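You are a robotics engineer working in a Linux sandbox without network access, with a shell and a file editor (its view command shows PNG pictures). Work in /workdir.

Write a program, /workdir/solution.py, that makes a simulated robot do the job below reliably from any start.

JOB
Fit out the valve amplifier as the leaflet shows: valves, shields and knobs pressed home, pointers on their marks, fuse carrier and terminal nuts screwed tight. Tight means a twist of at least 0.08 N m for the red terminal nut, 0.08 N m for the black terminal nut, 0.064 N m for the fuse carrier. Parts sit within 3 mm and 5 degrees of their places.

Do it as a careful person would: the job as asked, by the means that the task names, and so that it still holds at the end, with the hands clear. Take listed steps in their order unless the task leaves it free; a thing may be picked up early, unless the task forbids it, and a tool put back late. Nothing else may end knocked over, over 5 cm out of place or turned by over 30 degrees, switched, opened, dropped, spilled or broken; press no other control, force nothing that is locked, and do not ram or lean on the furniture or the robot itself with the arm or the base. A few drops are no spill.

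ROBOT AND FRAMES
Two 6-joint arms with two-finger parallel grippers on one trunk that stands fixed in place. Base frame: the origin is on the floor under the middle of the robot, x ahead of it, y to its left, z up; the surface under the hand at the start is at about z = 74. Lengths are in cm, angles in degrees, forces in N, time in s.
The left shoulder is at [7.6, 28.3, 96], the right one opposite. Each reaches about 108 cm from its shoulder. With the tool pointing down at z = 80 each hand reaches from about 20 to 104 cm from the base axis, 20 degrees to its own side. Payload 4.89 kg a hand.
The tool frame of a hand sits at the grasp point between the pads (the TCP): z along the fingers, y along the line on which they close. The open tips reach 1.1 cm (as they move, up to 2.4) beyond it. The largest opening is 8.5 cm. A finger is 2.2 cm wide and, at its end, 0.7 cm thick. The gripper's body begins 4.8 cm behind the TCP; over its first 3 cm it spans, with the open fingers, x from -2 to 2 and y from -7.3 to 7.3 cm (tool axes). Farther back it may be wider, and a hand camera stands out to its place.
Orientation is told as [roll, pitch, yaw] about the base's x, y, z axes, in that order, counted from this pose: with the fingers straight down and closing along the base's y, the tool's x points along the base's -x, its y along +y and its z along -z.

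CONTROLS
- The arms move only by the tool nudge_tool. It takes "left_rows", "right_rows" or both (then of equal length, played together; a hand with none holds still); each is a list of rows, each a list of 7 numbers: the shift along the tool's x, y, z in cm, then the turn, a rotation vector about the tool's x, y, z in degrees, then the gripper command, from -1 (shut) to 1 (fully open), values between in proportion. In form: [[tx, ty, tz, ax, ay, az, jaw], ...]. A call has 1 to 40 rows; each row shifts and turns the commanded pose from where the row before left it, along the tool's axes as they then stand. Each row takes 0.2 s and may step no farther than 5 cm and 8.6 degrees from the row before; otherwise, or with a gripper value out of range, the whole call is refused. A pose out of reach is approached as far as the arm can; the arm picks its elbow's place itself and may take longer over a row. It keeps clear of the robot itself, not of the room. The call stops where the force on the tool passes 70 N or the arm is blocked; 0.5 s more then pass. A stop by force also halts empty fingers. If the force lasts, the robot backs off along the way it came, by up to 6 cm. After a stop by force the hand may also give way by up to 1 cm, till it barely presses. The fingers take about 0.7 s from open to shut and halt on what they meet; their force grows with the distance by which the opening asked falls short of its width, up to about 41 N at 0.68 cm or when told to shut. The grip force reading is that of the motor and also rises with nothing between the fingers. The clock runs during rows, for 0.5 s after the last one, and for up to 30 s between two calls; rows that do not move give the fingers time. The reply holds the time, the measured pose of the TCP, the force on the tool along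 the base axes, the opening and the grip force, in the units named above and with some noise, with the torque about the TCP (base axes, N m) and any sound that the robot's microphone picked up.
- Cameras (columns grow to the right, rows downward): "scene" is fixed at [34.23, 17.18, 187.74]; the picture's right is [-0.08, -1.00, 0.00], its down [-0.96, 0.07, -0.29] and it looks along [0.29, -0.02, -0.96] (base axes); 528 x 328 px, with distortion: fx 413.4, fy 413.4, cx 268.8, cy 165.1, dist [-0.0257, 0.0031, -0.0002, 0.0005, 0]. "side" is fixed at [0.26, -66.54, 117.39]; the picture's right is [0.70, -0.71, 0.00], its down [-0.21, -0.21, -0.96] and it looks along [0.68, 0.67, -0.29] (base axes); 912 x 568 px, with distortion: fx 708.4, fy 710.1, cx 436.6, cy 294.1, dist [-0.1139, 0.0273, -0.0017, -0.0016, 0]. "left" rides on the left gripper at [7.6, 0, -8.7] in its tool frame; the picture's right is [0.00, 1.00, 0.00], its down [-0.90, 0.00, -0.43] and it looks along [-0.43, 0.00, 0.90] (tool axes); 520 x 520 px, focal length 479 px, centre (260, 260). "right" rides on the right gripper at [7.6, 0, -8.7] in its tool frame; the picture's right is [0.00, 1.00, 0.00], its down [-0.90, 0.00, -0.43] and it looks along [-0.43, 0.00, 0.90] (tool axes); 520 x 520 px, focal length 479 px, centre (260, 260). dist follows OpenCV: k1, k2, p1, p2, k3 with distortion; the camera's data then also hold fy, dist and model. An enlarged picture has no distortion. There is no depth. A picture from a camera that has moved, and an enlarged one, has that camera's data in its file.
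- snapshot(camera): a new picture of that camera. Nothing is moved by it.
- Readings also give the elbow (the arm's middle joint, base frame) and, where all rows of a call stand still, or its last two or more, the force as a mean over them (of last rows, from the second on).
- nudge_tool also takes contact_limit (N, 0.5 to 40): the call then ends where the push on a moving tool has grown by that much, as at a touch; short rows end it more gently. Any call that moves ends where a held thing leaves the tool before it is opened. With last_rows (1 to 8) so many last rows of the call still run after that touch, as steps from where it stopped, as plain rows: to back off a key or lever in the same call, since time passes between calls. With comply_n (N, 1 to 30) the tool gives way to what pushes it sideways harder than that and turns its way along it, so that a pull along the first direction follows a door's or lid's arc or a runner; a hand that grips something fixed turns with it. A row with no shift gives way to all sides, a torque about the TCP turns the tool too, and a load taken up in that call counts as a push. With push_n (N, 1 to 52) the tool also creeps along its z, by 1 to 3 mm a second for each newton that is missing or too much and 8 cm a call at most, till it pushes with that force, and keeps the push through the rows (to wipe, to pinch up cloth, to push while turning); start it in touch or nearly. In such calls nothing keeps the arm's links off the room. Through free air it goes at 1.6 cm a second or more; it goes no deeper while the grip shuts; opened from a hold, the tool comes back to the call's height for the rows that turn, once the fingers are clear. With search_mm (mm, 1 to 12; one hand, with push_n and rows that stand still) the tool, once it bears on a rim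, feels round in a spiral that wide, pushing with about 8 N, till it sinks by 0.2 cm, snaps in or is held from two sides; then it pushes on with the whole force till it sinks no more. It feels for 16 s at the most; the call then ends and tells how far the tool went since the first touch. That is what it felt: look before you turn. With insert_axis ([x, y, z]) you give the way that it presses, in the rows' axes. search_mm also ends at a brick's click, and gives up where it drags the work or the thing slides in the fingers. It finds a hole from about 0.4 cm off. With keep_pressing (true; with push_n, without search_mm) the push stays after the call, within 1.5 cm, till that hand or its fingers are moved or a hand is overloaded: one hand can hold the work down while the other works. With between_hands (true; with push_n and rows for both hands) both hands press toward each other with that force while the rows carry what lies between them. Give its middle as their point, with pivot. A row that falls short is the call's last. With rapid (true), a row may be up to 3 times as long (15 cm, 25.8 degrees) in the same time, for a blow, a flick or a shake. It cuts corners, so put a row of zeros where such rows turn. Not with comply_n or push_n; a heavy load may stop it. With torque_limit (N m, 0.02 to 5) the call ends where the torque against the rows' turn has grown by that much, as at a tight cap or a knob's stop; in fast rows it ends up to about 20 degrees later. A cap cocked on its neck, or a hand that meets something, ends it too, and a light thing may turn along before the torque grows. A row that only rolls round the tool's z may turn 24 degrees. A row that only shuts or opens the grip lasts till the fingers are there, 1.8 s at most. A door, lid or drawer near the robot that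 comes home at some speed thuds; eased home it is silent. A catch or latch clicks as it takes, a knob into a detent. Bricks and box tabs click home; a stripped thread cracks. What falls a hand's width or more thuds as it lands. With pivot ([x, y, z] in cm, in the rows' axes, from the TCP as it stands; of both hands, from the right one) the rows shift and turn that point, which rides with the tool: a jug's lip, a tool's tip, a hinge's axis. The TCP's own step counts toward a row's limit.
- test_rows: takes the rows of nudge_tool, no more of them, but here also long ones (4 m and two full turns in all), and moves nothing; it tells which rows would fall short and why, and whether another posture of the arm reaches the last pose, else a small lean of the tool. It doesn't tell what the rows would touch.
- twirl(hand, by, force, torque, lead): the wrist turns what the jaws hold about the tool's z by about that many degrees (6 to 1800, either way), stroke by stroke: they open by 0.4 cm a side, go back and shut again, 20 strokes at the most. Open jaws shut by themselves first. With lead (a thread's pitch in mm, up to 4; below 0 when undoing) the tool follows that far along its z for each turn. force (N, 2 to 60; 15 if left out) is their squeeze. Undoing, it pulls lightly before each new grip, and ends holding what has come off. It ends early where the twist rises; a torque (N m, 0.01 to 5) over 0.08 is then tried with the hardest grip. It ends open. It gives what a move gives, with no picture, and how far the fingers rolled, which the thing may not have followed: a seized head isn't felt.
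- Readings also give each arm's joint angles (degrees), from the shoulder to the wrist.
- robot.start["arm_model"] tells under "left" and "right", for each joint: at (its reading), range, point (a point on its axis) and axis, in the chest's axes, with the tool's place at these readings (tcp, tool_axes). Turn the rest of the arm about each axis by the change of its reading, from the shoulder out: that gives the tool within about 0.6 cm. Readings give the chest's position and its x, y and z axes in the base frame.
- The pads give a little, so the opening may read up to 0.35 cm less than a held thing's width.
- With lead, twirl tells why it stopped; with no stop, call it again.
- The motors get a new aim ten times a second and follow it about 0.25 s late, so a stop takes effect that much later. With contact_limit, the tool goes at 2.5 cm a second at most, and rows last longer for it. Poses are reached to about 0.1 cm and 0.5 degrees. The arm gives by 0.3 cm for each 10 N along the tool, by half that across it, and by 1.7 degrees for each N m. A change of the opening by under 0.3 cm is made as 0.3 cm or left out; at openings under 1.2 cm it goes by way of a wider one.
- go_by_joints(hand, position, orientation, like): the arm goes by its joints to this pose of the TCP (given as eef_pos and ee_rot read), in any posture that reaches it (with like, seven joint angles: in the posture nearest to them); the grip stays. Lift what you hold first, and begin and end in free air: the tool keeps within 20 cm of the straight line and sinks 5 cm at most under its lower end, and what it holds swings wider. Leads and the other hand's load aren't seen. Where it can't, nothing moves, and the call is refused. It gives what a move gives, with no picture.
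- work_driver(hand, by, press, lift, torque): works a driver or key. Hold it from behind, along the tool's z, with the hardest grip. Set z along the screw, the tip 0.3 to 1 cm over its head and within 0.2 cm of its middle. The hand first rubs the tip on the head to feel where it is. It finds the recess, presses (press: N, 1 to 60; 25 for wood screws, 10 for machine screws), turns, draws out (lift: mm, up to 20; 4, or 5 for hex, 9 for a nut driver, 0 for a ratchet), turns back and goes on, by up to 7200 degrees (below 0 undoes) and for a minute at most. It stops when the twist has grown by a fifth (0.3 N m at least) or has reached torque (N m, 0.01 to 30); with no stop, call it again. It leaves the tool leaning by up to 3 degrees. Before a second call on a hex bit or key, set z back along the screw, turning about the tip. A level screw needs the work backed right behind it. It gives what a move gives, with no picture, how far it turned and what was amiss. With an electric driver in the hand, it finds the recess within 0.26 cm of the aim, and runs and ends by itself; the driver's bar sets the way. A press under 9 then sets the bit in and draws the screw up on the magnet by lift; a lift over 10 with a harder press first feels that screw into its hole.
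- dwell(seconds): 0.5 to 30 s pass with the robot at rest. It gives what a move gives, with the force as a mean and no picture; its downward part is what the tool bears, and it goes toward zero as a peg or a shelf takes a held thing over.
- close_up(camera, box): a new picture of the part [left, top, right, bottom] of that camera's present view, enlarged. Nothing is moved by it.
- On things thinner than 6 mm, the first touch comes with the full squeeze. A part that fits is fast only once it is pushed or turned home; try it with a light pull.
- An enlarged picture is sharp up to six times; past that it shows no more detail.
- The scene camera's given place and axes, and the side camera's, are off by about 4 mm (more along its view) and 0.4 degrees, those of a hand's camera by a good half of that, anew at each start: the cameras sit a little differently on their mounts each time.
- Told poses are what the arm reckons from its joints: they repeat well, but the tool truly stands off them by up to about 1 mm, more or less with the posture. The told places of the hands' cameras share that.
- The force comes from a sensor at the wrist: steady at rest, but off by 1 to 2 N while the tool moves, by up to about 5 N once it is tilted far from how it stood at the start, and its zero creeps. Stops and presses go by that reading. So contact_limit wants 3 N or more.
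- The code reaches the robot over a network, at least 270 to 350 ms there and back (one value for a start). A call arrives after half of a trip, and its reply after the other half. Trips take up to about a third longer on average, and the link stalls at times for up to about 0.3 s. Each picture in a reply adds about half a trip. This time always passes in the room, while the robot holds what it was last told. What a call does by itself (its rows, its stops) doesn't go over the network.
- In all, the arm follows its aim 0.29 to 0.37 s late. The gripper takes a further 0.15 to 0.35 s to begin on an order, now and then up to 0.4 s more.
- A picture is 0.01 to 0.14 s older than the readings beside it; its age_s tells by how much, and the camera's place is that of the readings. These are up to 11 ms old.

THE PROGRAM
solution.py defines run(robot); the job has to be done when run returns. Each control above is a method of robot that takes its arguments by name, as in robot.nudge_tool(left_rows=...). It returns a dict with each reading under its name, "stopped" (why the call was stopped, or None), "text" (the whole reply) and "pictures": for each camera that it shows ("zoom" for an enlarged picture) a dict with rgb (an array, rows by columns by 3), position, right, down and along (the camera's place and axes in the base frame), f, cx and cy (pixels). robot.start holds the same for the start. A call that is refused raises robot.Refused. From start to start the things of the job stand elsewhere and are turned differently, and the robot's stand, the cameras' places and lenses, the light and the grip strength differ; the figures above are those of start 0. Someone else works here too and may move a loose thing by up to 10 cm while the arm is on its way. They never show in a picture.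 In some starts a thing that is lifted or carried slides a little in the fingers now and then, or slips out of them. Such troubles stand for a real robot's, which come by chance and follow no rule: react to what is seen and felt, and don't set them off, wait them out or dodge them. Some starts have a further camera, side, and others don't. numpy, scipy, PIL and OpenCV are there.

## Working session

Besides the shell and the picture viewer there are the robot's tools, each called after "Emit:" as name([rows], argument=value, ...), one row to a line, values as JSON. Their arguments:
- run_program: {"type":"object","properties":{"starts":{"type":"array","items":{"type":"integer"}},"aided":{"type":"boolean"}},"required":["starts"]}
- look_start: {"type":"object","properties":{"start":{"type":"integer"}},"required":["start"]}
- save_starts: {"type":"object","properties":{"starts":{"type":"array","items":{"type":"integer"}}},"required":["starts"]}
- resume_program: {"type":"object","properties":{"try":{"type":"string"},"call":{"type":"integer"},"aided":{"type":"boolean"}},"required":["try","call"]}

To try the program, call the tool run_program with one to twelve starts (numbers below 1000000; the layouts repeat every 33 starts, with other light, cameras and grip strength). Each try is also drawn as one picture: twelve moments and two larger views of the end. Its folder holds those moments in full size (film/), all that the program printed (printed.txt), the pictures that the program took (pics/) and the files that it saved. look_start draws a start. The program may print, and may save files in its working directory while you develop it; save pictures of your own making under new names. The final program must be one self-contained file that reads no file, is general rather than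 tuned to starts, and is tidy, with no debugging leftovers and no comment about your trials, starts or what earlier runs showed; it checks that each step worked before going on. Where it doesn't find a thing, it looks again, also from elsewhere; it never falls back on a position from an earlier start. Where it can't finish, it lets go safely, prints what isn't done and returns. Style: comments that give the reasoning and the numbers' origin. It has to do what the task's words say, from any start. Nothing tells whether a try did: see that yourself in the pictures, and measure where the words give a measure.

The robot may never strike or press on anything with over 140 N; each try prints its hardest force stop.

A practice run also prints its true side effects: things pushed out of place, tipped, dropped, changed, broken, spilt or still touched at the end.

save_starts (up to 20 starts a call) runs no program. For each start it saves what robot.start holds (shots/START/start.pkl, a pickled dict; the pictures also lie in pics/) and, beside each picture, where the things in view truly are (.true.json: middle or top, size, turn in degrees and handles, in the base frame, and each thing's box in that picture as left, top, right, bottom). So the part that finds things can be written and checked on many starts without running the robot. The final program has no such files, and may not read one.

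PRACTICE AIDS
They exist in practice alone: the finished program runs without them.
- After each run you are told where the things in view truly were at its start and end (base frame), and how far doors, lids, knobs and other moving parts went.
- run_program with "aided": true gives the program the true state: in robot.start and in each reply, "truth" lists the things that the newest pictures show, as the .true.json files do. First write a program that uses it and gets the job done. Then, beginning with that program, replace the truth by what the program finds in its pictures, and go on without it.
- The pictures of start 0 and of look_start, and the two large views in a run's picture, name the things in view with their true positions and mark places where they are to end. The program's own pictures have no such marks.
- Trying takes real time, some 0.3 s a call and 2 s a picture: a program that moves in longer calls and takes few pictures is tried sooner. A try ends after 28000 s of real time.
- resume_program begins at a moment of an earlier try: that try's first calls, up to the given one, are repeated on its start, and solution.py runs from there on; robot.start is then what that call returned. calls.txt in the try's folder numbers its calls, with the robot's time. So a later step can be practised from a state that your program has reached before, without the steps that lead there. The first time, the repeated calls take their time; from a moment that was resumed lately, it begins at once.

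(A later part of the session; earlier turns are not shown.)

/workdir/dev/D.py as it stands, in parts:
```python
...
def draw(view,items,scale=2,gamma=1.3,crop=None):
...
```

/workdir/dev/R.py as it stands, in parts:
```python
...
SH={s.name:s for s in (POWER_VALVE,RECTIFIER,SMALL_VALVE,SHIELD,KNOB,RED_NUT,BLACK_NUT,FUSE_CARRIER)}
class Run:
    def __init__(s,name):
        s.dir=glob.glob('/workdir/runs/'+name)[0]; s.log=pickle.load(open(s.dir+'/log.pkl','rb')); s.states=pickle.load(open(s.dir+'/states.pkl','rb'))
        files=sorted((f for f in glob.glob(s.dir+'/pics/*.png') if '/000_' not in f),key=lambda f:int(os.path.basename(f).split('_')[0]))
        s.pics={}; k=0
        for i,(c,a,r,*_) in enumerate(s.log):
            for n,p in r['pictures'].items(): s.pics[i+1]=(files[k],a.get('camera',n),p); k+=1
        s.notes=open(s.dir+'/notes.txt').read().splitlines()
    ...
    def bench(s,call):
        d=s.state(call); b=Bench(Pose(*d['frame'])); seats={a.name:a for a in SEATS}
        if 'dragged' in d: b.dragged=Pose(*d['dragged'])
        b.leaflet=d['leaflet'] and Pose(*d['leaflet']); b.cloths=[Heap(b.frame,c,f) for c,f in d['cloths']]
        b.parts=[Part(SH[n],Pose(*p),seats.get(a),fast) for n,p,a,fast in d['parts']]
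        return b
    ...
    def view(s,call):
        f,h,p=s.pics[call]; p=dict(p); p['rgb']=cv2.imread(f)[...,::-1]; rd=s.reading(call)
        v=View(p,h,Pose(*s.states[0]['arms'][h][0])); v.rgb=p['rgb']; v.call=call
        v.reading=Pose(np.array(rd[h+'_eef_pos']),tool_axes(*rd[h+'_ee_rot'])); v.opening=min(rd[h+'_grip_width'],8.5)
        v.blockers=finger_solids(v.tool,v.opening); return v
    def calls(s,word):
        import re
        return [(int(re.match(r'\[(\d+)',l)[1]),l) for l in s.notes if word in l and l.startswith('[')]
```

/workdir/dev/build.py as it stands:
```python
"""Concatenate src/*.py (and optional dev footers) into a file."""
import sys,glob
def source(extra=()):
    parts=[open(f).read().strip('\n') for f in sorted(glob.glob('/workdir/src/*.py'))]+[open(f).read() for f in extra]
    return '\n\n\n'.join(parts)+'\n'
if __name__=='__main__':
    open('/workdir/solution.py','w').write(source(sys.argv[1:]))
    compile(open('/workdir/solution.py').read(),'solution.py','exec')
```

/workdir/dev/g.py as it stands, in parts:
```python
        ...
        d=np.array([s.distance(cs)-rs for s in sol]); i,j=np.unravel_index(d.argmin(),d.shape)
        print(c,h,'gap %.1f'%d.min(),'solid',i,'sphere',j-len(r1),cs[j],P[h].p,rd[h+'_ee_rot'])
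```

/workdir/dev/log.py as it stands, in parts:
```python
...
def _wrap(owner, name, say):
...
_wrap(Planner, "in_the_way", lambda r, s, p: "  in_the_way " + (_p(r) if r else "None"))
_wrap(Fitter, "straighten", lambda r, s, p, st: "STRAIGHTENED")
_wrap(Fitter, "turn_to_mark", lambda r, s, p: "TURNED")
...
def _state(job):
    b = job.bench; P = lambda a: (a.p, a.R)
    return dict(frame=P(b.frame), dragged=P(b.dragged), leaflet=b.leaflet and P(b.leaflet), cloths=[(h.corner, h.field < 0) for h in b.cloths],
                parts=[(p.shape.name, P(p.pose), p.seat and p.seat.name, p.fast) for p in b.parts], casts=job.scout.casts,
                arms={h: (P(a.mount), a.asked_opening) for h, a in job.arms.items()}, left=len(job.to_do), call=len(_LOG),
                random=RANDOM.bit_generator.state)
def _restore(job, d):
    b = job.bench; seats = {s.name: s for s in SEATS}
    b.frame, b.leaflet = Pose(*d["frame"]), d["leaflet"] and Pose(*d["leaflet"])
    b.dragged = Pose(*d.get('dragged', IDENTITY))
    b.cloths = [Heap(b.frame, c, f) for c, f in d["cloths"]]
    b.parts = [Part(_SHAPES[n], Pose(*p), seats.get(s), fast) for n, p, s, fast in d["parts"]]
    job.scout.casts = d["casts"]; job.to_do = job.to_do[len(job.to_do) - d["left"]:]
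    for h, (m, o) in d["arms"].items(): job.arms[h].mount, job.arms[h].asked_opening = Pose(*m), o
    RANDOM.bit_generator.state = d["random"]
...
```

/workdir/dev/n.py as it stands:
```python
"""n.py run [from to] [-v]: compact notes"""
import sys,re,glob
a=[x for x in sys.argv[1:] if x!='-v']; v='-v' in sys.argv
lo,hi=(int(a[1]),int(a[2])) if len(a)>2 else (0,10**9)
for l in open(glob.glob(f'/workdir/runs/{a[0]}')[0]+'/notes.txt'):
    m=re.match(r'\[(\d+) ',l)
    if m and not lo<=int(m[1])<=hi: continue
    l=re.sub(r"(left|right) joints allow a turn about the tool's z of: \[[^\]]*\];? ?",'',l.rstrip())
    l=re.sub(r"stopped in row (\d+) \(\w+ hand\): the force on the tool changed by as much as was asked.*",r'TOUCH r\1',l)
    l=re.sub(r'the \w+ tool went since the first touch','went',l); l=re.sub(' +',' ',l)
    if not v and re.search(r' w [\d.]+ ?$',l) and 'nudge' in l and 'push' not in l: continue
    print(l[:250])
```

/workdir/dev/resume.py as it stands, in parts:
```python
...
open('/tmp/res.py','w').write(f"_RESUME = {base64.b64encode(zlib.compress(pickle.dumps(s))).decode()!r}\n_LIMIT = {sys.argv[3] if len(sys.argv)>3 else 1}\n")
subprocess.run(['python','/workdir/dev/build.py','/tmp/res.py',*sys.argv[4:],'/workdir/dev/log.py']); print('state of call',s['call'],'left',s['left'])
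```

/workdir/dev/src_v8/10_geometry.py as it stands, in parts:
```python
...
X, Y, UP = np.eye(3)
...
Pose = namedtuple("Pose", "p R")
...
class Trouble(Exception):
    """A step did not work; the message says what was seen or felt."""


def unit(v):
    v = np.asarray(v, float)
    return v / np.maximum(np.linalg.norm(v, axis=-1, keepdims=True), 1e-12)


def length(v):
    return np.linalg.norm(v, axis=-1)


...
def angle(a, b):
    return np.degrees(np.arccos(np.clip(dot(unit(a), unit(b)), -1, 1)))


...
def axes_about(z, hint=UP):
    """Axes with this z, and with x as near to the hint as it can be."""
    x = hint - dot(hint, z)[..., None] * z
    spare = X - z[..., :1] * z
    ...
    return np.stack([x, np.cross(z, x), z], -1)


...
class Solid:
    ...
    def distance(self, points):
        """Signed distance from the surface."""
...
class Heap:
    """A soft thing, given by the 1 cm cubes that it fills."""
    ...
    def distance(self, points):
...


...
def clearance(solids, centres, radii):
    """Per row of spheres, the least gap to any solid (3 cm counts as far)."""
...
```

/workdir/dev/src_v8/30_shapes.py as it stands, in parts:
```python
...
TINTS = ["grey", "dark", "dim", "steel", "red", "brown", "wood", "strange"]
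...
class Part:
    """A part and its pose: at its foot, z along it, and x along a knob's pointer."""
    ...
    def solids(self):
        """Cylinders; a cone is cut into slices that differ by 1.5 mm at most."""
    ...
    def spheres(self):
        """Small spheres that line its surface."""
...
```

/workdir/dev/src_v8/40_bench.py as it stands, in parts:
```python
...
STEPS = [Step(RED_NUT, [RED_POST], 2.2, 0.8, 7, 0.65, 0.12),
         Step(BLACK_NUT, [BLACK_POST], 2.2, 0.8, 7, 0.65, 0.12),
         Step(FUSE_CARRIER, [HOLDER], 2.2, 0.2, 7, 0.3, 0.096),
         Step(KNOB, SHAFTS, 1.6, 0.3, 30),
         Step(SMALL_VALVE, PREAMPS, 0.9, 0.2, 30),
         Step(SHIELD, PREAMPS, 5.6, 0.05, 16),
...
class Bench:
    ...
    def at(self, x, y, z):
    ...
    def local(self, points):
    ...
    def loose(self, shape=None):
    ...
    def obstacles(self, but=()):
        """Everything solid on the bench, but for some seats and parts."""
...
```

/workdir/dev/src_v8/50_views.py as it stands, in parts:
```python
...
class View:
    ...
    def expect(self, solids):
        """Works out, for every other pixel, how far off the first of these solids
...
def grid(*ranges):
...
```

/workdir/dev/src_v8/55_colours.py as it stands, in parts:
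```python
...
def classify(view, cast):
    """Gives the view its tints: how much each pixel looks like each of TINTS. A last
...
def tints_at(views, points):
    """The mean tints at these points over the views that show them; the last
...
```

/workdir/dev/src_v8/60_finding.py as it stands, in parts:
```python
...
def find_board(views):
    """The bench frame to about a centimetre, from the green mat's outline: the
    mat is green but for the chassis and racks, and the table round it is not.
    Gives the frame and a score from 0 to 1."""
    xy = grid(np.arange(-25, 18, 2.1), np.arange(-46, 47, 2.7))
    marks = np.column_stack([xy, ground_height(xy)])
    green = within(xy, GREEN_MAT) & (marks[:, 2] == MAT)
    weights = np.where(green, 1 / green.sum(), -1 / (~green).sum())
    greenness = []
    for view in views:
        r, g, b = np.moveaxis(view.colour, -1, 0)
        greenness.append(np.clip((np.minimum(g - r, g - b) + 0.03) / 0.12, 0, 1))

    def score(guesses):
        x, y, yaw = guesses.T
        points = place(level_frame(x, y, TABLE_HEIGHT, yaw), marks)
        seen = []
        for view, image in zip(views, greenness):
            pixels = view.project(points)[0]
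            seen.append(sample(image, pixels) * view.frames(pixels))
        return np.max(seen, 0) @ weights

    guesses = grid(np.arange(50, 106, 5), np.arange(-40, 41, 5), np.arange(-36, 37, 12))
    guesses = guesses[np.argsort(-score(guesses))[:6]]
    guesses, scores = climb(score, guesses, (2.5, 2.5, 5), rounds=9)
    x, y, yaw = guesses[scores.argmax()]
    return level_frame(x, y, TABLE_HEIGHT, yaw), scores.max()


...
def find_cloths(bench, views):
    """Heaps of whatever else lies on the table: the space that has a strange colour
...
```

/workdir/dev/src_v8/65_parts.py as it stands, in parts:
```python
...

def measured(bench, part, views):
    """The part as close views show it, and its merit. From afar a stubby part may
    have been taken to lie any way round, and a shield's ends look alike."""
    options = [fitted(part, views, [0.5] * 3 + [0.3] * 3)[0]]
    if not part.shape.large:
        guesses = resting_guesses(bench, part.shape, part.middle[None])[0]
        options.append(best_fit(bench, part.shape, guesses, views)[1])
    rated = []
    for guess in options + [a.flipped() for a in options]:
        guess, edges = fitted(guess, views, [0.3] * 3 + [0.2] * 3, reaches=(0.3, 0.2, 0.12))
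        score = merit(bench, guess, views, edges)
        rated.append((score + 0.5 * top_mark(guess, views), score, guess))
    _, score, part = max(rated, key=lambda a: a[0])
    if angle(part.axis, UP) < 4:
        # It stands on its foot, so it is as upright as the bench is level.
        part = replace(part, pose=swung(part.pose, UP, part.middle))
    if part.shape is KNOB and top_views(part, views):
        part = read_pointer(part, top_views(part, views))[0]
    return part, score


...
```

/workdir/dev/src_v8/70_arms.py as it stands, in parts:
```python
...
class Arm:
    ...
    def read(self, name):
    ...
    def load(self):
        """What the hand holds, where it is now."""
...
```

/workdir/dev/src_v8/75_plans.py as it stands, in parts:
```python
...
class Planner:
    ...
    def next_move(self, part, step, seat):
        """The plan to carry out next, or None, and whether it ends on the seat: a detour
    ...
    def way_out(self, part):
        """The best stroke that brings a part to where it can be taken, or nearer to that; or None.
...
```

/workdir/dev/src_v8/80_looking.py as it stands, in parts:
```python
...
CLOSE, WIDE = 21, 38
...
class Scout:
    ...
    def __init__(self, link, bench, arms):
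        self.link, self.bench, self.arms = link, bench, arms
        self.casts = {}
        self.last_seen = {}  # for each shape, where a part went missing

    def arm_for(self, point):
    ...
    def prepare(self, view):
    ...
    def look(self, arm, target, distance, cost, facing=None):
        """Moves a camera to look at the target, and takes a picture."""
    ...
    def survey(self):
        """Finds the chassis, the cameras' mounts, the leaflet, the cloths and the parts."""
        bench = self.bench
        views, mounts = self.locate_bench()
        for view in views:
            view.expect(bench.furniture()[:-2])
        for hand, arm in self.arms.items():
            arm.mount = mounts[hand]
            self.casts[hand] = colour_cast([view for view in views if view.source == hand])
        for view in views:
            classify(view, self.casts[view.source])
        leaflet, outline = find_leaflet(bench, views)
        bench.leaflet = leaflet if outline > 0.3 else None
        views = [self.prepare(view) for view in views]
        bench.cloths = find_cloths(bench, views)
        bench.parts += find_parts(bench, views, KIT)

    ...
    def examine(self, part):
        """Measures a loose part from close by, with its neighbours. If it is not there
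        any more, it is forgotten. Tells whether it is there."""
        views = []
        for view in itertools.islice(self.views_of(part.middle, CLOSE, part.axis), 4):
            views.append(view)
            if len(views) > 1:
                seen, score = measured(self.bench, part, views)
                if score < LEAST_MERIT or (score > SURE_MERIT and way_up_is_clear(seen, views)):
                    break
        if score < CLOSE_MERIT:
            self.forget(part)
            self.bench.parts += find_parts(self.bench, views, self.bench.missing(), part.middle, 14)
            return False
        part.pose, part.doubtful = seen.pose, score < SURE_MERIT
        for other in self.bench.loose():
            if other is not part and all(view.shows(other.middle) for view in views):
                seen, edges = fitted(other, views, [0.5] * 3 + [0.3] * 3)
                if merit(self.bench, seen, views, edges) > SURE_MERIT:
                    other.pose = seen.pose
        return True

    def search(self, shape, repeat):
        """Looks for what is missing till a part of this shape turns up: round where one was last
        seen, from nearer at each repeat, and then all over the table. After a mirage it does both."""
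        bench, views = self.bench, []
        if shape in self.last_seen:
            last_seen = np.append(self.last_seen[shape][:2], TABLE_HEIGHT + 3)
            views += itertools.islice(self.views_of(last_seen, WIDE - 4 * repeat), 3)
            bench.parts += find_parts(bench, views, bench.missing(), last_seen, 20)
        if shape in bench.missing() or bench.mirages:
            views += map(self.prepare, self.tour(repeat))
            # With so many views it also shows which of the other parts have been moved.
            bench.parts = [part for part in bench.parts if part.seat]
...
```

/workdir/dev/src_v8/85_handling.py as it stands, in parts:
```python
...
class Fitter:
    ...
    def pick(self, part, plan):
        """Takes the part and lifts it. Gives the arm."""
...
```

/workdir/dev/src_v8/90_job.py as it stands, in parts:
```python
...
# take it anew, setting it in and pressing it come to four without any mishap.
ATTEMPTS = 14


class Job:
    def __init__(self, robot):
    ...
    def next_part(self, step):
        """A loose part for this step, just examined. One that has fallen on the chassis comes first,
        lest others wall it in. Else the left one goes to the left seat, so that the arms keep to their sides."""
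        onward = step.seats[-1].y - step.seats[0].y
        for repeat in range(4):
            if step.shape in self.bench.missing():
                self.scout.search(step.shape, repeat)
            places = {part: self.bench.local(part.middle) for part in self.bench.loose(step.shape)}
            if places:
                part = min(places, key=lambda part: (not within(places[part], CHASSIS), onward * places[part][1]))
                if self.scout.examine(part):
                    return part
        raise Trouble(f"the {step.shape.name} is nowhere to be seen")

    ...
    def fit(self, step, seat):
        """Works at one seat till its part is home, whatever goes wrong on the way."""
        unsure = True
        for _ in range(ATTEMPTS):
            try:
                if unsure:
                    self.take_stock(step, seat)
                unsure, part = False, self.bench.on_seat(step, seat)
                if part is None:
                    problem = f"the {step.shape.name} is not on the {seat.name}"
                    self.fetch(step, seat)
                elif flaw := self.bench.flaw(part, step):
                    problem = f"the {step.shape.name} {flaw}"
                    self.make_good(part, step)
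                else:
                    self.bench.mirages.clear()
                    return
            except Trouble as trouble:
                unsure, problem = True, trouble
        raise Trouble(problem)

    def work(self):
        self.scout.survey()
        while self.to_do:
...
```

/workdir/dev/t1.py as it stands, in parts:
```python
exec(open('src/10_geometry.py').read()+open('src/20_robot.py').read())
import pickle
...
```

View /workdir/view/a.png

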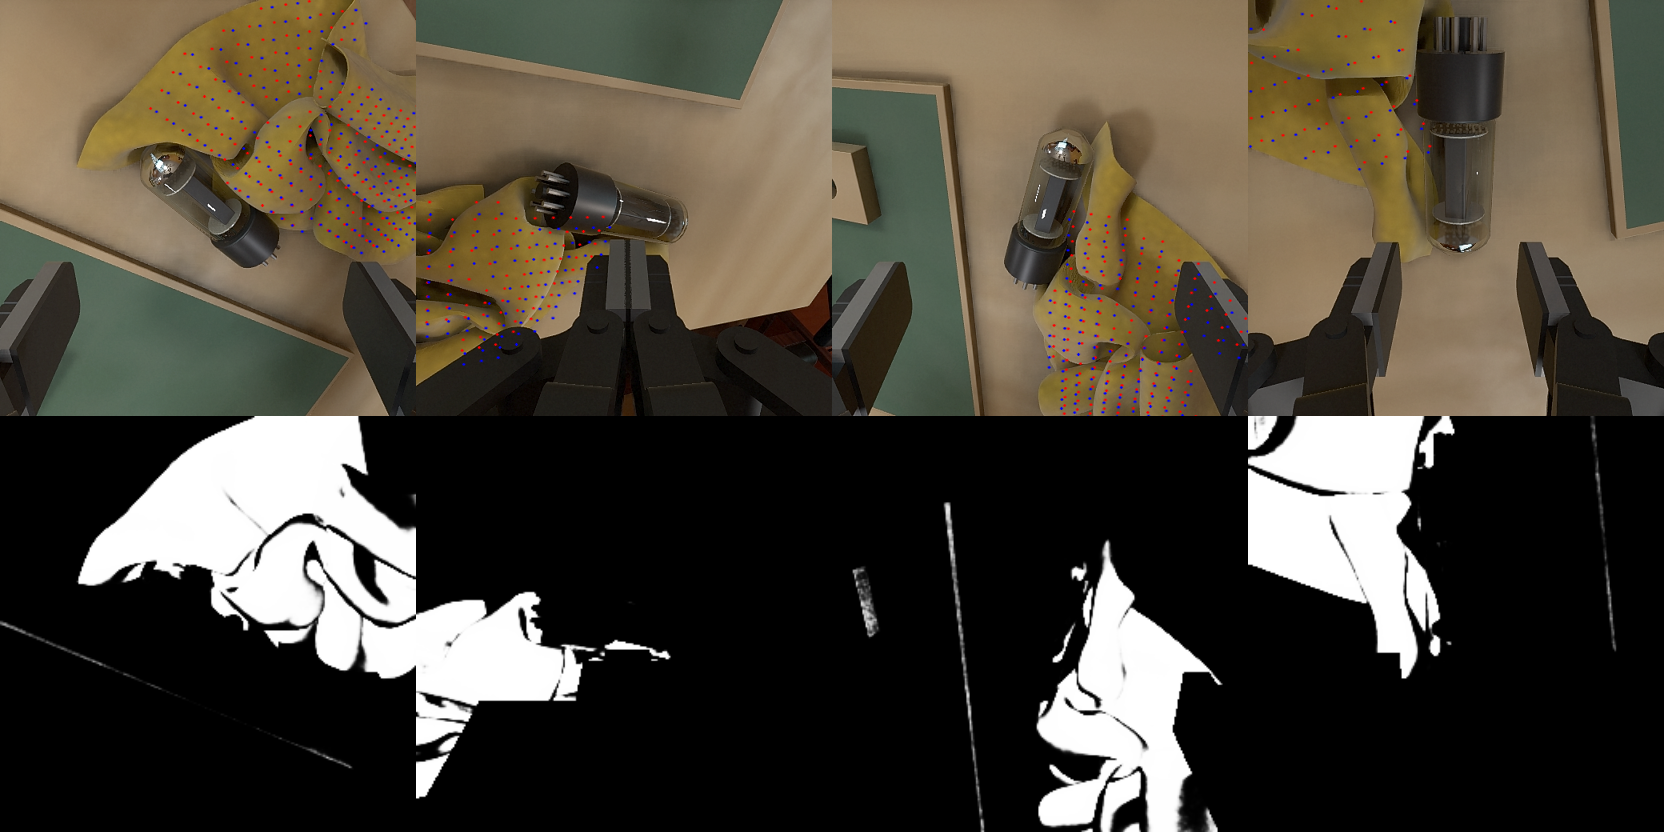

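```bash
cd /workdir; for f in runs/02[3-8]_*/notes.txt; do n=$(grep -c "nowhere to be seen" $f); if [ $n -gt 0 ]; then echo $f $n $(grep -c SKIPPED $f) $(head -1 $(dirname $f)/printed.txt | cut -c1-60); fi; done
python - <<'EOF'
import re
p='/workdir/src/60_finding.py'; s=open(p).read()
s=s.rstrip('\n')+'''


def find_folds(bench, views, around):
    """The cloth round a point as close views show it, with the thin folds and corners that
    are lost from afar: a list of one heap, or of none. Two views at least must agree."""
    corner = np.append(bench.local(around)[:2] - 14, 0.5)
    cells = corner + grid(range(29), range(29), range(10)).reshape(29, 29, 10, 3)
    tints = tints_at(views, bench.at(*np.moveaxis(cells, -1, 0)))
    filled = np.zeros(cells.shape[:-1], bool)
    # The heap's distances need an empty margin round what is filled.
    core = np.s_[4:-4, 4:-4, :-4]
    filled[core] = ((tints[..., TINTS.index("strange")] > 0.6) & (tints[..., -1] > 1.5))[core]
    return [Heap(bench.frame, corner, filled)] if filled.any() else []
'''
open(p,'w').write(s)
EOF
cd dev; cat > cl5.py <<'EOF'
"""cl5.py BATCHGLOB: every examination of a part near a cloth: plans without and with the folds"""
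from R import *
import re
ims=[]
for d in sorted(glob.glob('/workdir/runs/'+sys.argv[1])):
    r=Run(os.path.basename(d))
    last={}
    for c,l in r.calls('measured('): last[c]=l
    plans=dict(r.calls('  plan '))
    for c,l in last.items():
        if c not in plans: continue
        m=re.search(r'measured\((\d)\) \S+ (.*?) \[(.*?)\] ax\[(.*?)\]',l); n=int(m[1]); sh=SH[m[2]]; mid=np.array(m[3].split(),float); ax=unit(np.array(m[4].split(),float))
        b=r.bench(c)
        if not b.loose(sh): continue
        old=min(b.loose(sh),key=lambda p:length(p.middle-mid)); b.parts.remove(old)
        part=Part(sh,Pose(mid-ax*sh.length/2,axes_about(ax))); b.parts.append(part)
        ce,ra=part.spheres()
        if clearance(b.cloths,ce,ra+4)>=3: continue
        views=[r.view(k) for k in sorted(k for k in r.pics if k<=c)[-n:]]
        for v in views: v.expect(b.obstacles()); classify(v,r.states[0]['casts'][v.source])
        folds=find_folds(b,views,part.middle)
        k=len(r.states)-1-[s['call']<=c for s in r.states][::-1].index(True); step,seat=[(st,se) for st in STEPS for se in st.seats][k]
        out=[]
        base=list(b.cloths)
        for extra in ([],folds):
            b.cloths=base+extra; pl=Planner(b); p,straight=pl.next_move(part,step,seat)
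            if p: out.append(f'{p.hand} {p.cost:.1f} {straight} at {p.pick.tool.p.round(1)}')
            else:
                w=pl.way_out(part); out.append('stroke '+(f'{w.cost:.1f} {w.by.round(1)} {w.rolls}' if w else 'NONE'))
        print(d[-8:],c,sh.name,mid.round(0),'gap %.1f'%(clearance(base,ce,ra+4)+4),'n',n,'|',out[0],'|',out[1] if out[1]!=out[0] else '=')
        if out[0]!=out[1] and folds:
            h=folds[0]; cells=np.argwhere(h.field<0)+h.corner; pts=b.at(*cells.T); new=np.min([x.distance(pts) for x in base],0)>0
            ims+=[draw(v,[(pts[new],(0,0,255))],scale=0.7) for v in views[:2]]
if ims:
    while len(ims)%4: ims.append(0*ims[0])
    cv2.imwrite('/workdir/view/a.png',np.vstack([np.hstack(ims[i:i+4]) for i in range(0,min(len(ims),16),4)]))
EOF
time python cl5.py '028*' 2>&1 | cut -c1-220
```

```text
runs/026_start405/notes.txt 1 0 The amplifier is fitted out.
runs/027_start20/notes.txt 1 4 The amplifier is fitted out.
runs/028_start502/notes.txt 14 0 Stopped: the black terminal nut is nowhere to be seen.
start496 441 power valve [ 92. -30.  76.] gap 5.5 n 2 | right 0.5 False at [ 94.2 -30.4  77.9] | =
start498 403 power valve [ 82. -35.  76.] gap 6.1 n 2 | right 1.4 True at [ 83.7 -34.9  77.8] | =
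start499 368 power valve [74. 37. 76.] gap 3.9 n 2 | left 1.6 True at [73.8 38.2 77.9] | =
start499 411 power valve [ 65. -48.  76.] gap -0.7 n 2 | stroke 2.2 [-0.   3.2  0. ] True | stroke 3.9 [-0.   3.2  0. ] True
start499 421 power valve [ 65. -46.  76.] gap 1.1 n 2 | right 2.8 True at [ 63.8 -45.9  77.5] | right 1.4 False at [ 61.8 -46.4  77.2]
start506 512 power valve [ 84. -58.  76.] gap -0.3 n 2 | stroke 1.6 [ 6.3 -1.   0. ] False | stroke 2.2 [ 6.3 -1.   0. ] False
start506 522 power valve [ 89. -59.  76.] gap -0.6 n 2 | right 0.6 False at [ 92.1 -60.   76.8] | =
start508 109 fuse carrier [82. 33. 76.] gap 5.5 n 2 | left 1.9 True at [83.7 32.5 77.8] | =
start508 297 valve shield [ 76. -51.  75.] gap 0.9 n 2 | right 3.4 True at [ 76.  -50.4  77.3] | right 2.9 False at [ 75.4 -50.5  77.3]
start508 328 rectifier valve [92. 37. 76.] gap 4.3 n 2 | left 0.9 False at [89.  37.2 77.1] | =
start508 448 power valve [ 83. -46.  76.] gap 3.6 n 2 | right 1.3 True at [ 84.5 -46.8  77.5] | =
start510 269 valve shield [ 73. -40.  76.] gap 5.1 n 2 | right 1.2 True at [ 71.5 -37.8  77.4] | =
start510 412 power valve [ 85. -39.  76.] gap 6.0 n 2 | right 0.7 False at [ 87.4 -40.   77.7] | =
start511 308 rectifier valve [83. 47. 76.] gap 0.1 n 2 | left 1.7 True at [85.4 47.7 77.1] | =
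start511 373 power valve [ 87. -39.  76.] gap 4.2 n 2 | right 1.0 True at [ 85.4 -40.7  77.7] | right 2.4 True at [ 85.2 -40.2  78.2]
start511 396 power valve [ 76. -45.  76.] gap -0.3 n 2 | right 1.0 True at [ 74.6 -43.8  77.2] | =
start513 87 fuse carrier [67. 44. 75.] gap 3.2 n 2 | left 1.3 False at [67.1 45.1 76.8] | =
start513 278 valve shield [ 79. -40.  75.] gap 0.7 n 2 | right 3.5 True at [ 80.7 -39.9  77.4] | right 4.3 True at [ 80.8 -40.4  77.4]
start513 425 power valve [ 71. -35.  76.] gap 6.3 n 2 | right 1.1 True at [ 72.5 -34.9  77.6] | =
start513 447 power valve [ 86. -37.  76.] gap -0.7 n 2 | right 1.3 True at [ 85.4 -39.4  77.5] | right 0.5 False at [ 85.9 -36.9  78. ]
start514 275 valve shield [ 78. -52.  76.] gap 3.4 n 2 | right 1.1 True at [ 78.5 -52.9  77.6] | =
start514 349 power valve [84. 32. 76.] gap 5.4 n 2 | left 2.0 True at [82.8 31.2 76.8] | left 2.4 True at [82.8 31.2 76.8]
start514 419 power valve [ 86. -58.  76.] gap -0.3 n 2 | right 0.4 False at [ 87.2 -57.8  76.8] | right 0.5 False at [ 87.8 -58.   76.8]
start515 83 fuse carrier [56. 36. 76.] gap 6.5 n 2 | right 2.0 True at [55.2 34.5 77.8] | =
start515 251 valve shield [ 71. -41.  76.] gap 3.9 n 2 | right 1.3 True at [ 72.4 -40.   77.7] | =
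start515 389 power valve [ 62. -40.  76.] gap 3.5 n 2 | right 1.1 True at [ 61.3 -39.2  77.8] | =
start525 416 power valve [ 74. -46.  76.] gap 0.9 n 2 | right 3.3 True at [ 76.8 -45.1  77.3] | =
start525 438 power valve [ 77. -50.  76.] gap -0.8 n 2 | right 1.8 True at [ 78.3 -50.   77.1] | right 0.5 False at [ 79.2 -50.1  76.9]
real	1m17.296s
user	1m37.702s
sys	0m1.019s
```

```bash
cd /workdir; python - <<'EOF'
p='/workdir/src/60_finding.py'; s=open(p).read()
s=s[:s.index('def find_folds')]+'''def find_folds(bench, views, part):
    """The cloth within a finger's reach of a part, with the thin folds and corners that only
    close views show: a list of one heap, or of none."""
    corner = np.append(bench.local(part.middle)[:2] - 12, 0.5)
    points = bench.at(*np.moveaxis(corner + grid(range(25), range(25), range(14)).reshape(25, 25, 14, 3), -1, 0))
    gap = np.min([solid.distance(points) for solid in part.solids()], 0)
    filled = (gap > 0) & (gap < 2) & (tints_at(views, points)[..., TINTS.index("strange")] > 0.6)
    return [Heap(bench.frame, corner, filled)] if filled.any() else []
'''
open(p,'w').write(s)
EOF
cd dev; sed -i 's/find_folds(b,views,part.middle)/find_folds(b,views,part)/' cl5.py; time python cl5.py '028*' 2>&1 | grep -v "| =$" | cut -c1-220
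```

```text
start499 411 power valve [ 65. -48.  76.] gap -0.7 n 2 | stroke 2.2 [-0.   3.2  0. ] True | stroke 3.6 [-0.   3.2  0. ] True
start499 421 power valve [ 65. -46.  76.] gap 1.1 n 2 | right 2.8 True at [ 63.8 -45.9  77.5] | right 2.0 False at [ 62.2 -46.4  77.3]
start506 512 power valve [ 84. -58.  76.] gap -0.3 n 2 | stroke 1.6 [ 6.3 -1.   0. ] False | stroke 1.9 [ 6.3 -1.   0. ] False
start506 522 power valve [ 89. -59.  76.] gap -0.6 n 2 | right 0.6 False at [ 92.1 -60.   76.8] | stroke 1.7 [0.8 3.1 0. ] True
start513 278 valve shield [ 79. -40.  75.] gap 0.7 n 2 | right 3.5 True at [ 80.7 -39.9  77.4] | right 4.0 True at [ 80.7 -39.9  77.4]
start513 447 power valve [ 86. -37.  76.] gap -0.7 n 2 | right 1.3 True at [ 85.4 -39.4  77.5] | right 1.4 True at [ 85.4 -39.4  77.5]
start514 419 power valve [ 86. -58.  76.] gap -0.3 n 2 | right 0.4 False at [ 87.2 -57.8  76.8] | right 0.5 False at [ 87.8 -58.   76.8]
start525 438 power valve [ 77. -50.  76.] gap -0.8 n 2 | right 1.8 True at [ 78.3 -50.   77.1] | right 2.4 True at [ 78.3 -50.   77.1]
real	1m23.618s
user	1m44.085s
sys	0m1.124s
```

View /workdir/view/a.png

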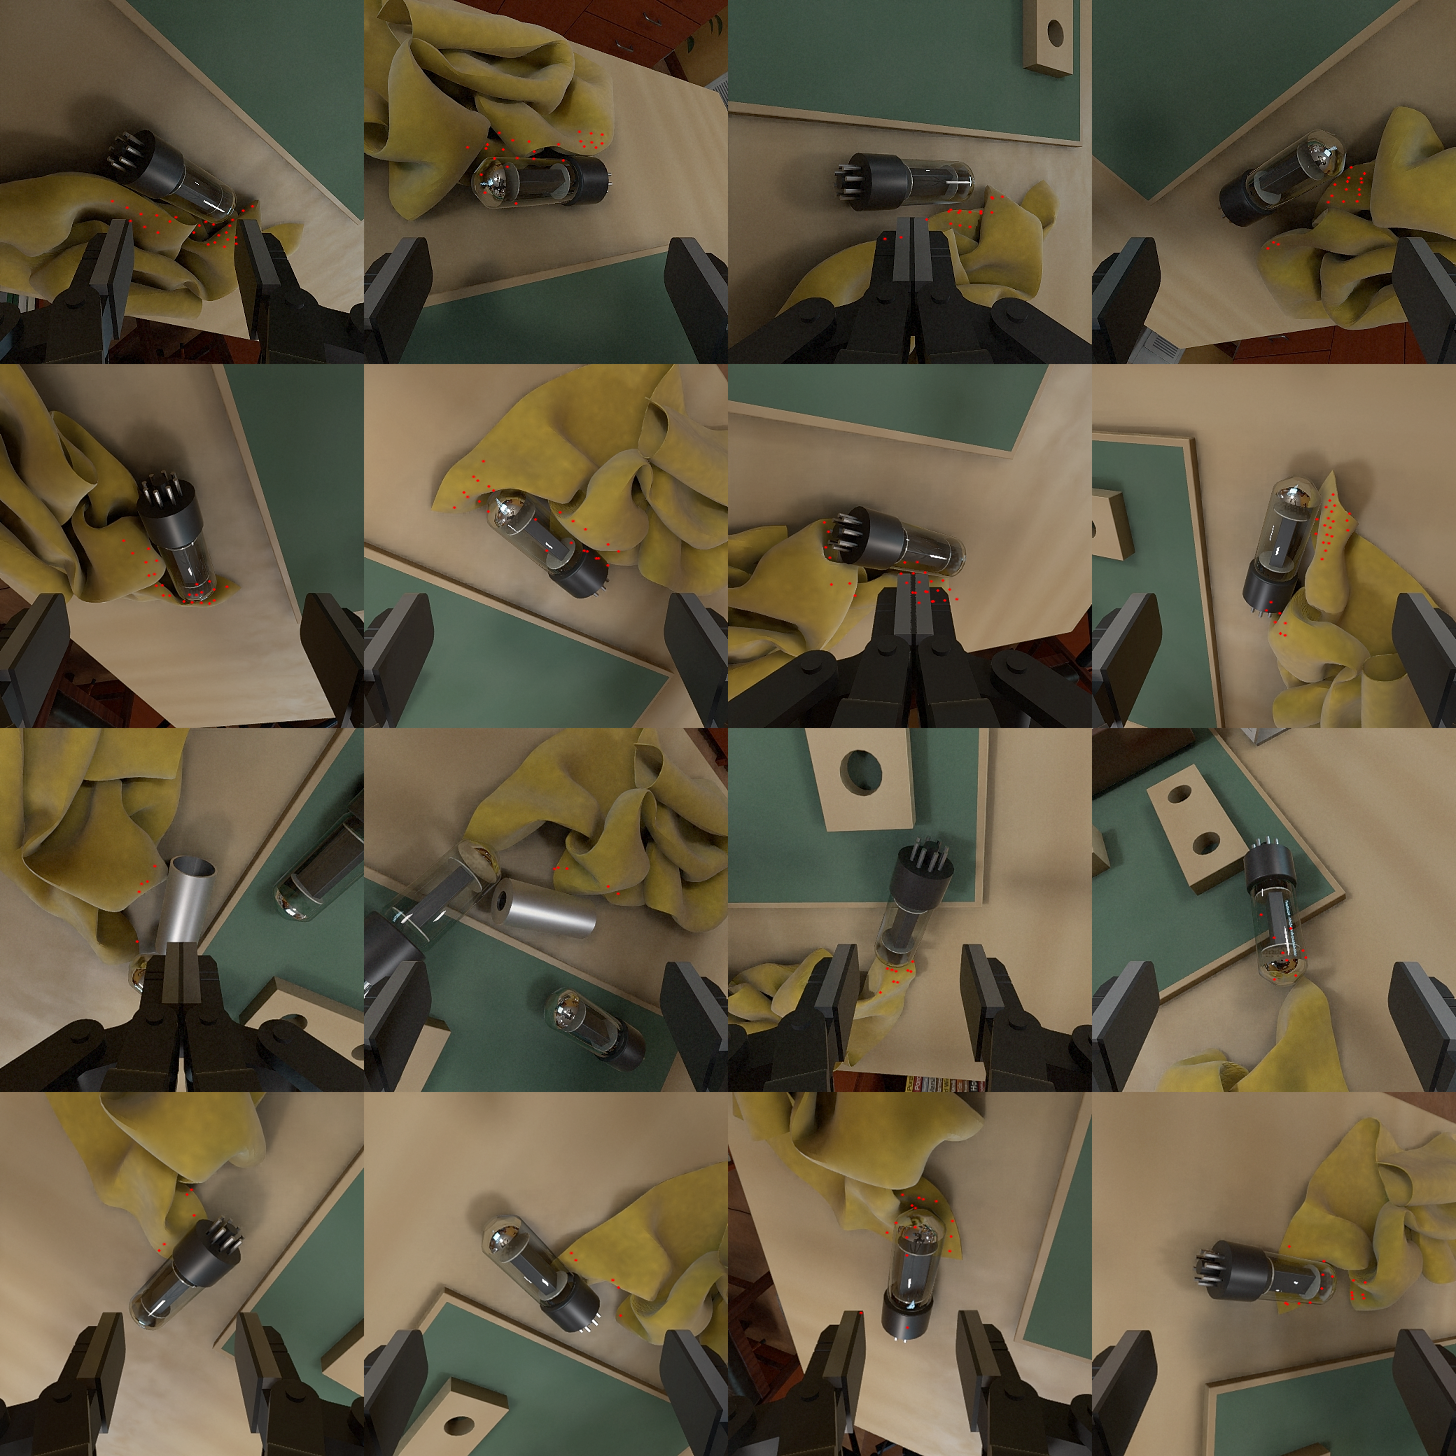

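```bash
cd /workdir; python - <<'EOF'
def sub(f,a,b):
    p='/workdir/'+f; s=open(p).read(); assert s.count(a)==1,(f,a,s.count(a)); open(p,'w').write(s.replace(a,b))
sub('src/60_finding.py','''    corner = np.append(bench.local(part.middle)[:2] - 12, 0.5)
    points = bench.at(*np.moveaxis(corner + grid(range(25), range(25), range(14)).reshape(25, 25, 14, 3), -1, 0))
    gap =''','''    for view in views:
        view.expect(bench.obstacles())
    corner, size = np.append(bench.local(part.middle)[:2] - 12, 0.5), (25, 25, 18)
    points = bench.at(*(corner + grid(*map(range, size))).T).reshape(*size, 3)
    gap =''')
sub('src/80_looking.py','''        self.casts = {}
''','''        self.casts, self.heaps = {}, []
''')
sub('src/80_looking.py','''        bench.cloths = find_cloths(bench, views)
''','''        bench.cloths = self.heaps = find_cloths(bench, views)
''')
sub('src/80_looking.py','''                    other.pose = seen.pose
        return True
''','''                    other.pose = seen.pose
        self.bench.cloths = self.heaps + self.folds_at(part, views)
        return True

    def folds_at(self, part, views):
        """The folds of a cloth that lies within 6 cm of a part, by these views and by one
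        from straight above, which sees into the gap between the two."""
        centres, radii = part.spheres()
        if clearance(self.heaps, centres, radii + 4) > 2:
            return []
        view = self.look(self.arm_for(part.middle), part.middle, CLOSE,
                         lambda eyes: angle(eyes - part.middle, UP) / 6)
        return find_folds(self.bench, views + [self.prepare(view)], part)
''')
sub('src/10_geometry.py','''    """A step did not work; the message says what was seen or felt."""
''','''    """A step did not work; the message says what was seen or felt."""


class Lost(Trouble):
    """A part was sought all over the table, in vain."""
''')
sub('src/90_job.py','''raise Trouble(f"the {step.shape.name} is nowhere to be seen")''','''raise Lost(f"the {step.shape.name} is nowhere to be seen")''')
sub('src/90_job.py','''ATTEMPTS = 14
''','''ATTEMPTS = 14
# A search tours the table four times over; what three searches miss is not on it.
SEARCHES = 3
''')
sub('src/90_job.py','''        unsure = True
        for _ in range(ATTEMPTS):''','''        unsure, searches = True, 0
        for _ in range(ATTEMPTS):''')
sub('src/90_job.py','''                unsure, problem = True, trouble
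''','''                unsure, problem = True, trouble
                searches += isinstance(trouble, Lost)
                if searches == SEARCHES:
                    break
''')
sub('dev/log.py','''cloths=[(h.corner, h.field < 0) for h in b.cloths]''','''cloths=[(h.corner, h.field < 0) for h in job.scout.heaps]''')
sub('dev/log.py','''    b.cloths = [Heap(b.frame, c, f) for c, f in d["cloths"]]''','''    b.cloths = job.scout.heaps = [Heap(b.frame, c, f) for c, f in d["cloths"]]''')
sub('dev/log.py','''_wrap(Fitter, "straighten"''','''_wrap(_G, "find_folds", lambda r, b, v, p: f"  folds {[int((h.field < 0).sum()) for h in r]}")
_wrap(Fitter, "straighten"''')
EOF
sed -i 's/what three searches miss is not on it/what three searches miss is out of sight/' src/90_job.py
cat dev/resume.py; cd dev; python dry.py 8; cd ..; python dev/resume.py 028_start506 506
```

```text
"""resume.py run call [limit]: dev build that resumes with the state saved last before this call"""
import sys,glob,pickle,base64,zlib,subprocess
d=glob.glob('/workdir/runs/'+sys.argv[1])[0]; states=pickle.load(open(d+'/states.pkl','rb')); call=int(sys.argv[2])
s=max((a for a in states if a['call']<=call),key=lambda a:a['call'])
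open('/tmp/res.py','w').write(f"_RESUME = {base64.b64encode(zlib.compress(pickle.dumps(s))).decode()!r}\n_LIMIT = {sys.argv[3] if len(sys.argv)>3 else 1}\n")
subprocess.run(['python','/workdir/dev/build.py','/tmp/res.py',*sys.argv[4:],'/workdir/dev/log.py']); print('state of call',s['call'],'left',s['left'])
8 left 0 robot time 1319.4 cpu 14
state of call 506 left 4
```

Emit:
resume_program(try="028_start506", call=506)

```text
start 506: the program ran to its end; ended at 2018 s after 68 calls; force stops 0; side effects: none; picture: runs/029_start506/film.png
truly, at the start (base frame, cm): rectifier valve middle [84.3, 13.1, 76.7], turned -5.0 degrees; power valve middle [93.2, 26.4, 76.3], turned 175.0 degrees; power valve middle [94.0, 10.0, 76.4], turned -160.0 degrees; power valve middle [83.5, -58.0, 75.6], turned 96.0 degrees; power valve middle [93.1, -47.2, 76.4], turned 132.0 degrees; small valve middle [79.0, 21.5, 79.0], turned -90.0 degrees; valve shield middle [68.6, 4.9, 76.2], turned -75.0 degrees; small valve middle [79.0, -37.0, 79.0], turned -90.0 degrees; valve shield middle [79.4, -47.9, 76.2], turned 81.0 degrees; pointer knob middle [66.2, -19.1, 75.7], turned 66.0 degrees; pointer knob middle [74.7, -41.0, 75.7], turned 50.0 degrees; pointer knob middle [63.2, -43.9, 75.7], turned 153.0 degrees; red terminal nut middle [60.8, 3.8, 74.7], turned 92.0 degrees; black terminal nut middle [66.7, 1.9, 75.5], turned 11.0 degrees; fuse carrier middle [65.7, 26.0, 75.7], turned 43.0 degrees; teal recital t-shirt middle [73.9, 44.0, 77.5], its own corners (two of the hem, then the upper outer ends) [[65.8, 44.5, 74.2], [73.4, 46.3, 74.1], [75.5, 34.2, 74.1], [67.8, 51.3, 74.3]], the middle of its top edge [83.1, 38.8, 74.2], 17% lying open
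truly, at the end (base frame, cm): rectifier valve middle [82.3, 1.0, 85.6], turned -30.0 degrees; power valve middle [82.3, -5.8, 85.0], turned 137.0 degrees; power valve middle [82.2, -11.8, 84.9], turned -154.0 degrees; power valve middle [82.2, -23.8, 84.9], turned -52.0 degrees; power valve middle [82.2, -17.8, 84.9], turned -175.0 degrees; small valve middle [76.3, -3.2, 82.9], turned 11.0 degrees; valve shield middle [76.2, -3.2, 83.1], turned 87.0 degrees; small valve middle [76.2, -8.6, 82.9], turned -90.0 degrees; valve shield middle [76.2, -8.6, 83.1], turned 141.0 degrees; pointer knob middle [76.4, -14.4, 81.2], turned -90.0 degrees; pointer knob middle [76.4, -19.8, 81.2], turned -88.0 degrees; pointer knob middle [76.4, -25.2, 81.2], turned -90.0 degrees; red terminal nut middle [89.8, -19.0, 81.6], turned 96.0 degrees; black terminal nut middle [89.8, -25.0, 81.6], turned -73.0 degrees; fuse carrier middle [76.3, 2.2, 81.9], turned 92.0 degrees; yellow patch plug middle [44.7, 55.9, 74.7], turned -90.0 degrees
Stopped: dev limit.
Not done: the pointer knob on the volume shaft.
Not done: the pointer knob on the treble shaft.
Not done: the pointer knob on the bass shaft.
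```

```bash
cd /workdir; python dev/n.py 029_start506 2>&1 | cut -c1-170 | head -50; cd dev; python - <<'EOF'
import subprocess,pickle,glob
log=pickle.load(open('/workdir/runs/029_start506/log.pkl','rb'))
print([i+1 for i,a in enumerate(log) if a[2]['pictures']])
EOF
```

```text
[0 t0] == 0 power valve -> power socket 4
[6 t1833] measured(2) 0.55 power valve [ 83.63 -58.01 75.55] ax[ 0.99 -0.15 -0.02] moved 0.37 mark 0.50
[8 t1837] folds [86]
[8 t1837] plan None straight False
[8 t1837] way_out right 1.9 by [ 6.33 -0.97 0. ] rolls False
[11 t1857] confirm [ 0.01 -0.04 -0. ] 0.4 merit 0.51
[20 t1880] measured(2) 0.54 power valve [ 89.26 -59.17 75.48] ax[ 0.97 -0.24 -0.04] moved 0.38 mark 0.50
[22 t1884] folds [71]
[22 t1884] plan None straight False
[22 t1884] way_out right 2.1 by [0.76 3.11 0. ] rolls True
[24 t1894] confirm [ 0.04 0. -0. ] 0.4 merit 0.54
[26 t1902] . nudge r [ 86.44 -59.3 79.64] F [-0.5 -0.2 1.7] w 0.0 TOUCH r10
[27 t1907] . nudge r {'push_n': 4.5} [ 87.26 -56.16 79.67] F [-2.2 0.3 4.7] w 0.0
[32 t1917] measured(2) 0.58 power valve [ 89.88 -57.3 75.49] ax[ 0.97 -0.25 -0.04] moved 0.34 mark 0.50
[34 t1920] folds [17]
[34 t1920] plan right slant 90 lean 15 cost 1.6 w 2.9/3.50 straight False
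[36 t1926] confirm [-0.02 -0. -0.01] 0.2 merit 0.51
[38 t1933] take w 2.79 off -0.05 0.00
[43 t1952] . nudge r [49.24 0.12 77.71] F [-0.1 -0.1 1.6] w 2.79 TOUCH r10
[49 t1963] measured(2) 0.59 power valve [49.55 0.3 75.44] ax[ 0.92 0.38 -0.04] moved 0.35 mark 0.50
[49 t1963] plan right slant 30 lean 62 cost 1.1 w 2.9/4.00 straight True
[51 t1967] confirm [ 0. -0.04 0.01] 0.2 merit 0.53
[53 t1974] take w 2.88 off 0.00 0.00
[60 t1998] side 101 apart
[60 t1998] in_hand(2) foot [ 2.36 -0.01 6.18] d [ 0.01 -0.01 -0.01] turn [ 0.1 0.4 -0.1] edges [0.61, 0.7]
[61 t2002] . nudge r [ 81.19 -23.93 87.47] F [-0.7 2. 4.6] w 2.88 TOUCH r13
[62 t2004] . nudge r {'push_n': 30} [ 81.16 -23.9 86.56] F [-5.2 1.1 28.1] w 2.88 heard: snap
[66 t2010] on_seat(1) [-0.09 -0.04 -0.08] tilt [1.2 0.1] yaw 0.0 edges 0.69 bare 0.28
[66 t2010] == 1 pointer knob -> volume shaft
[66 t2010] TROUBLE dev limit
[68 t2018] end real 363 cpu 24
[4, 6, 8, 11, 18, 20, 22, 24, 30, 32, 34, 36, 47, 49, 51, 57, 59, 66]
```

```bash
cd /workdir; cp -r src dev/src_v9; python dev/build.py; wc -l solution.py; awk 'length>120' solution.py | wc -l; grep -nE "open\(|pickle|_note|truth|print\(" solution.py; python -c "import solution; print(solution.run)"; md5sum solution.py
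```

```text
2780 solution.py
0
1717:    def in_the_open(self, pose, obstacles):
1748:        start, end = (self.in_the_open(pose, obstacles) for pose in (self.pose, goal))
2776:            print(f"Stopped: {trouble}.")
2778:        print(f"Not done: the {shape.name} on the {seat.name}.")
2780:        print("The amplifier is fitted out.")
<function run at 0x7f8f2b3a6200>
b7e7a8f201f505b69301b96a855fc06a  solution.py
```

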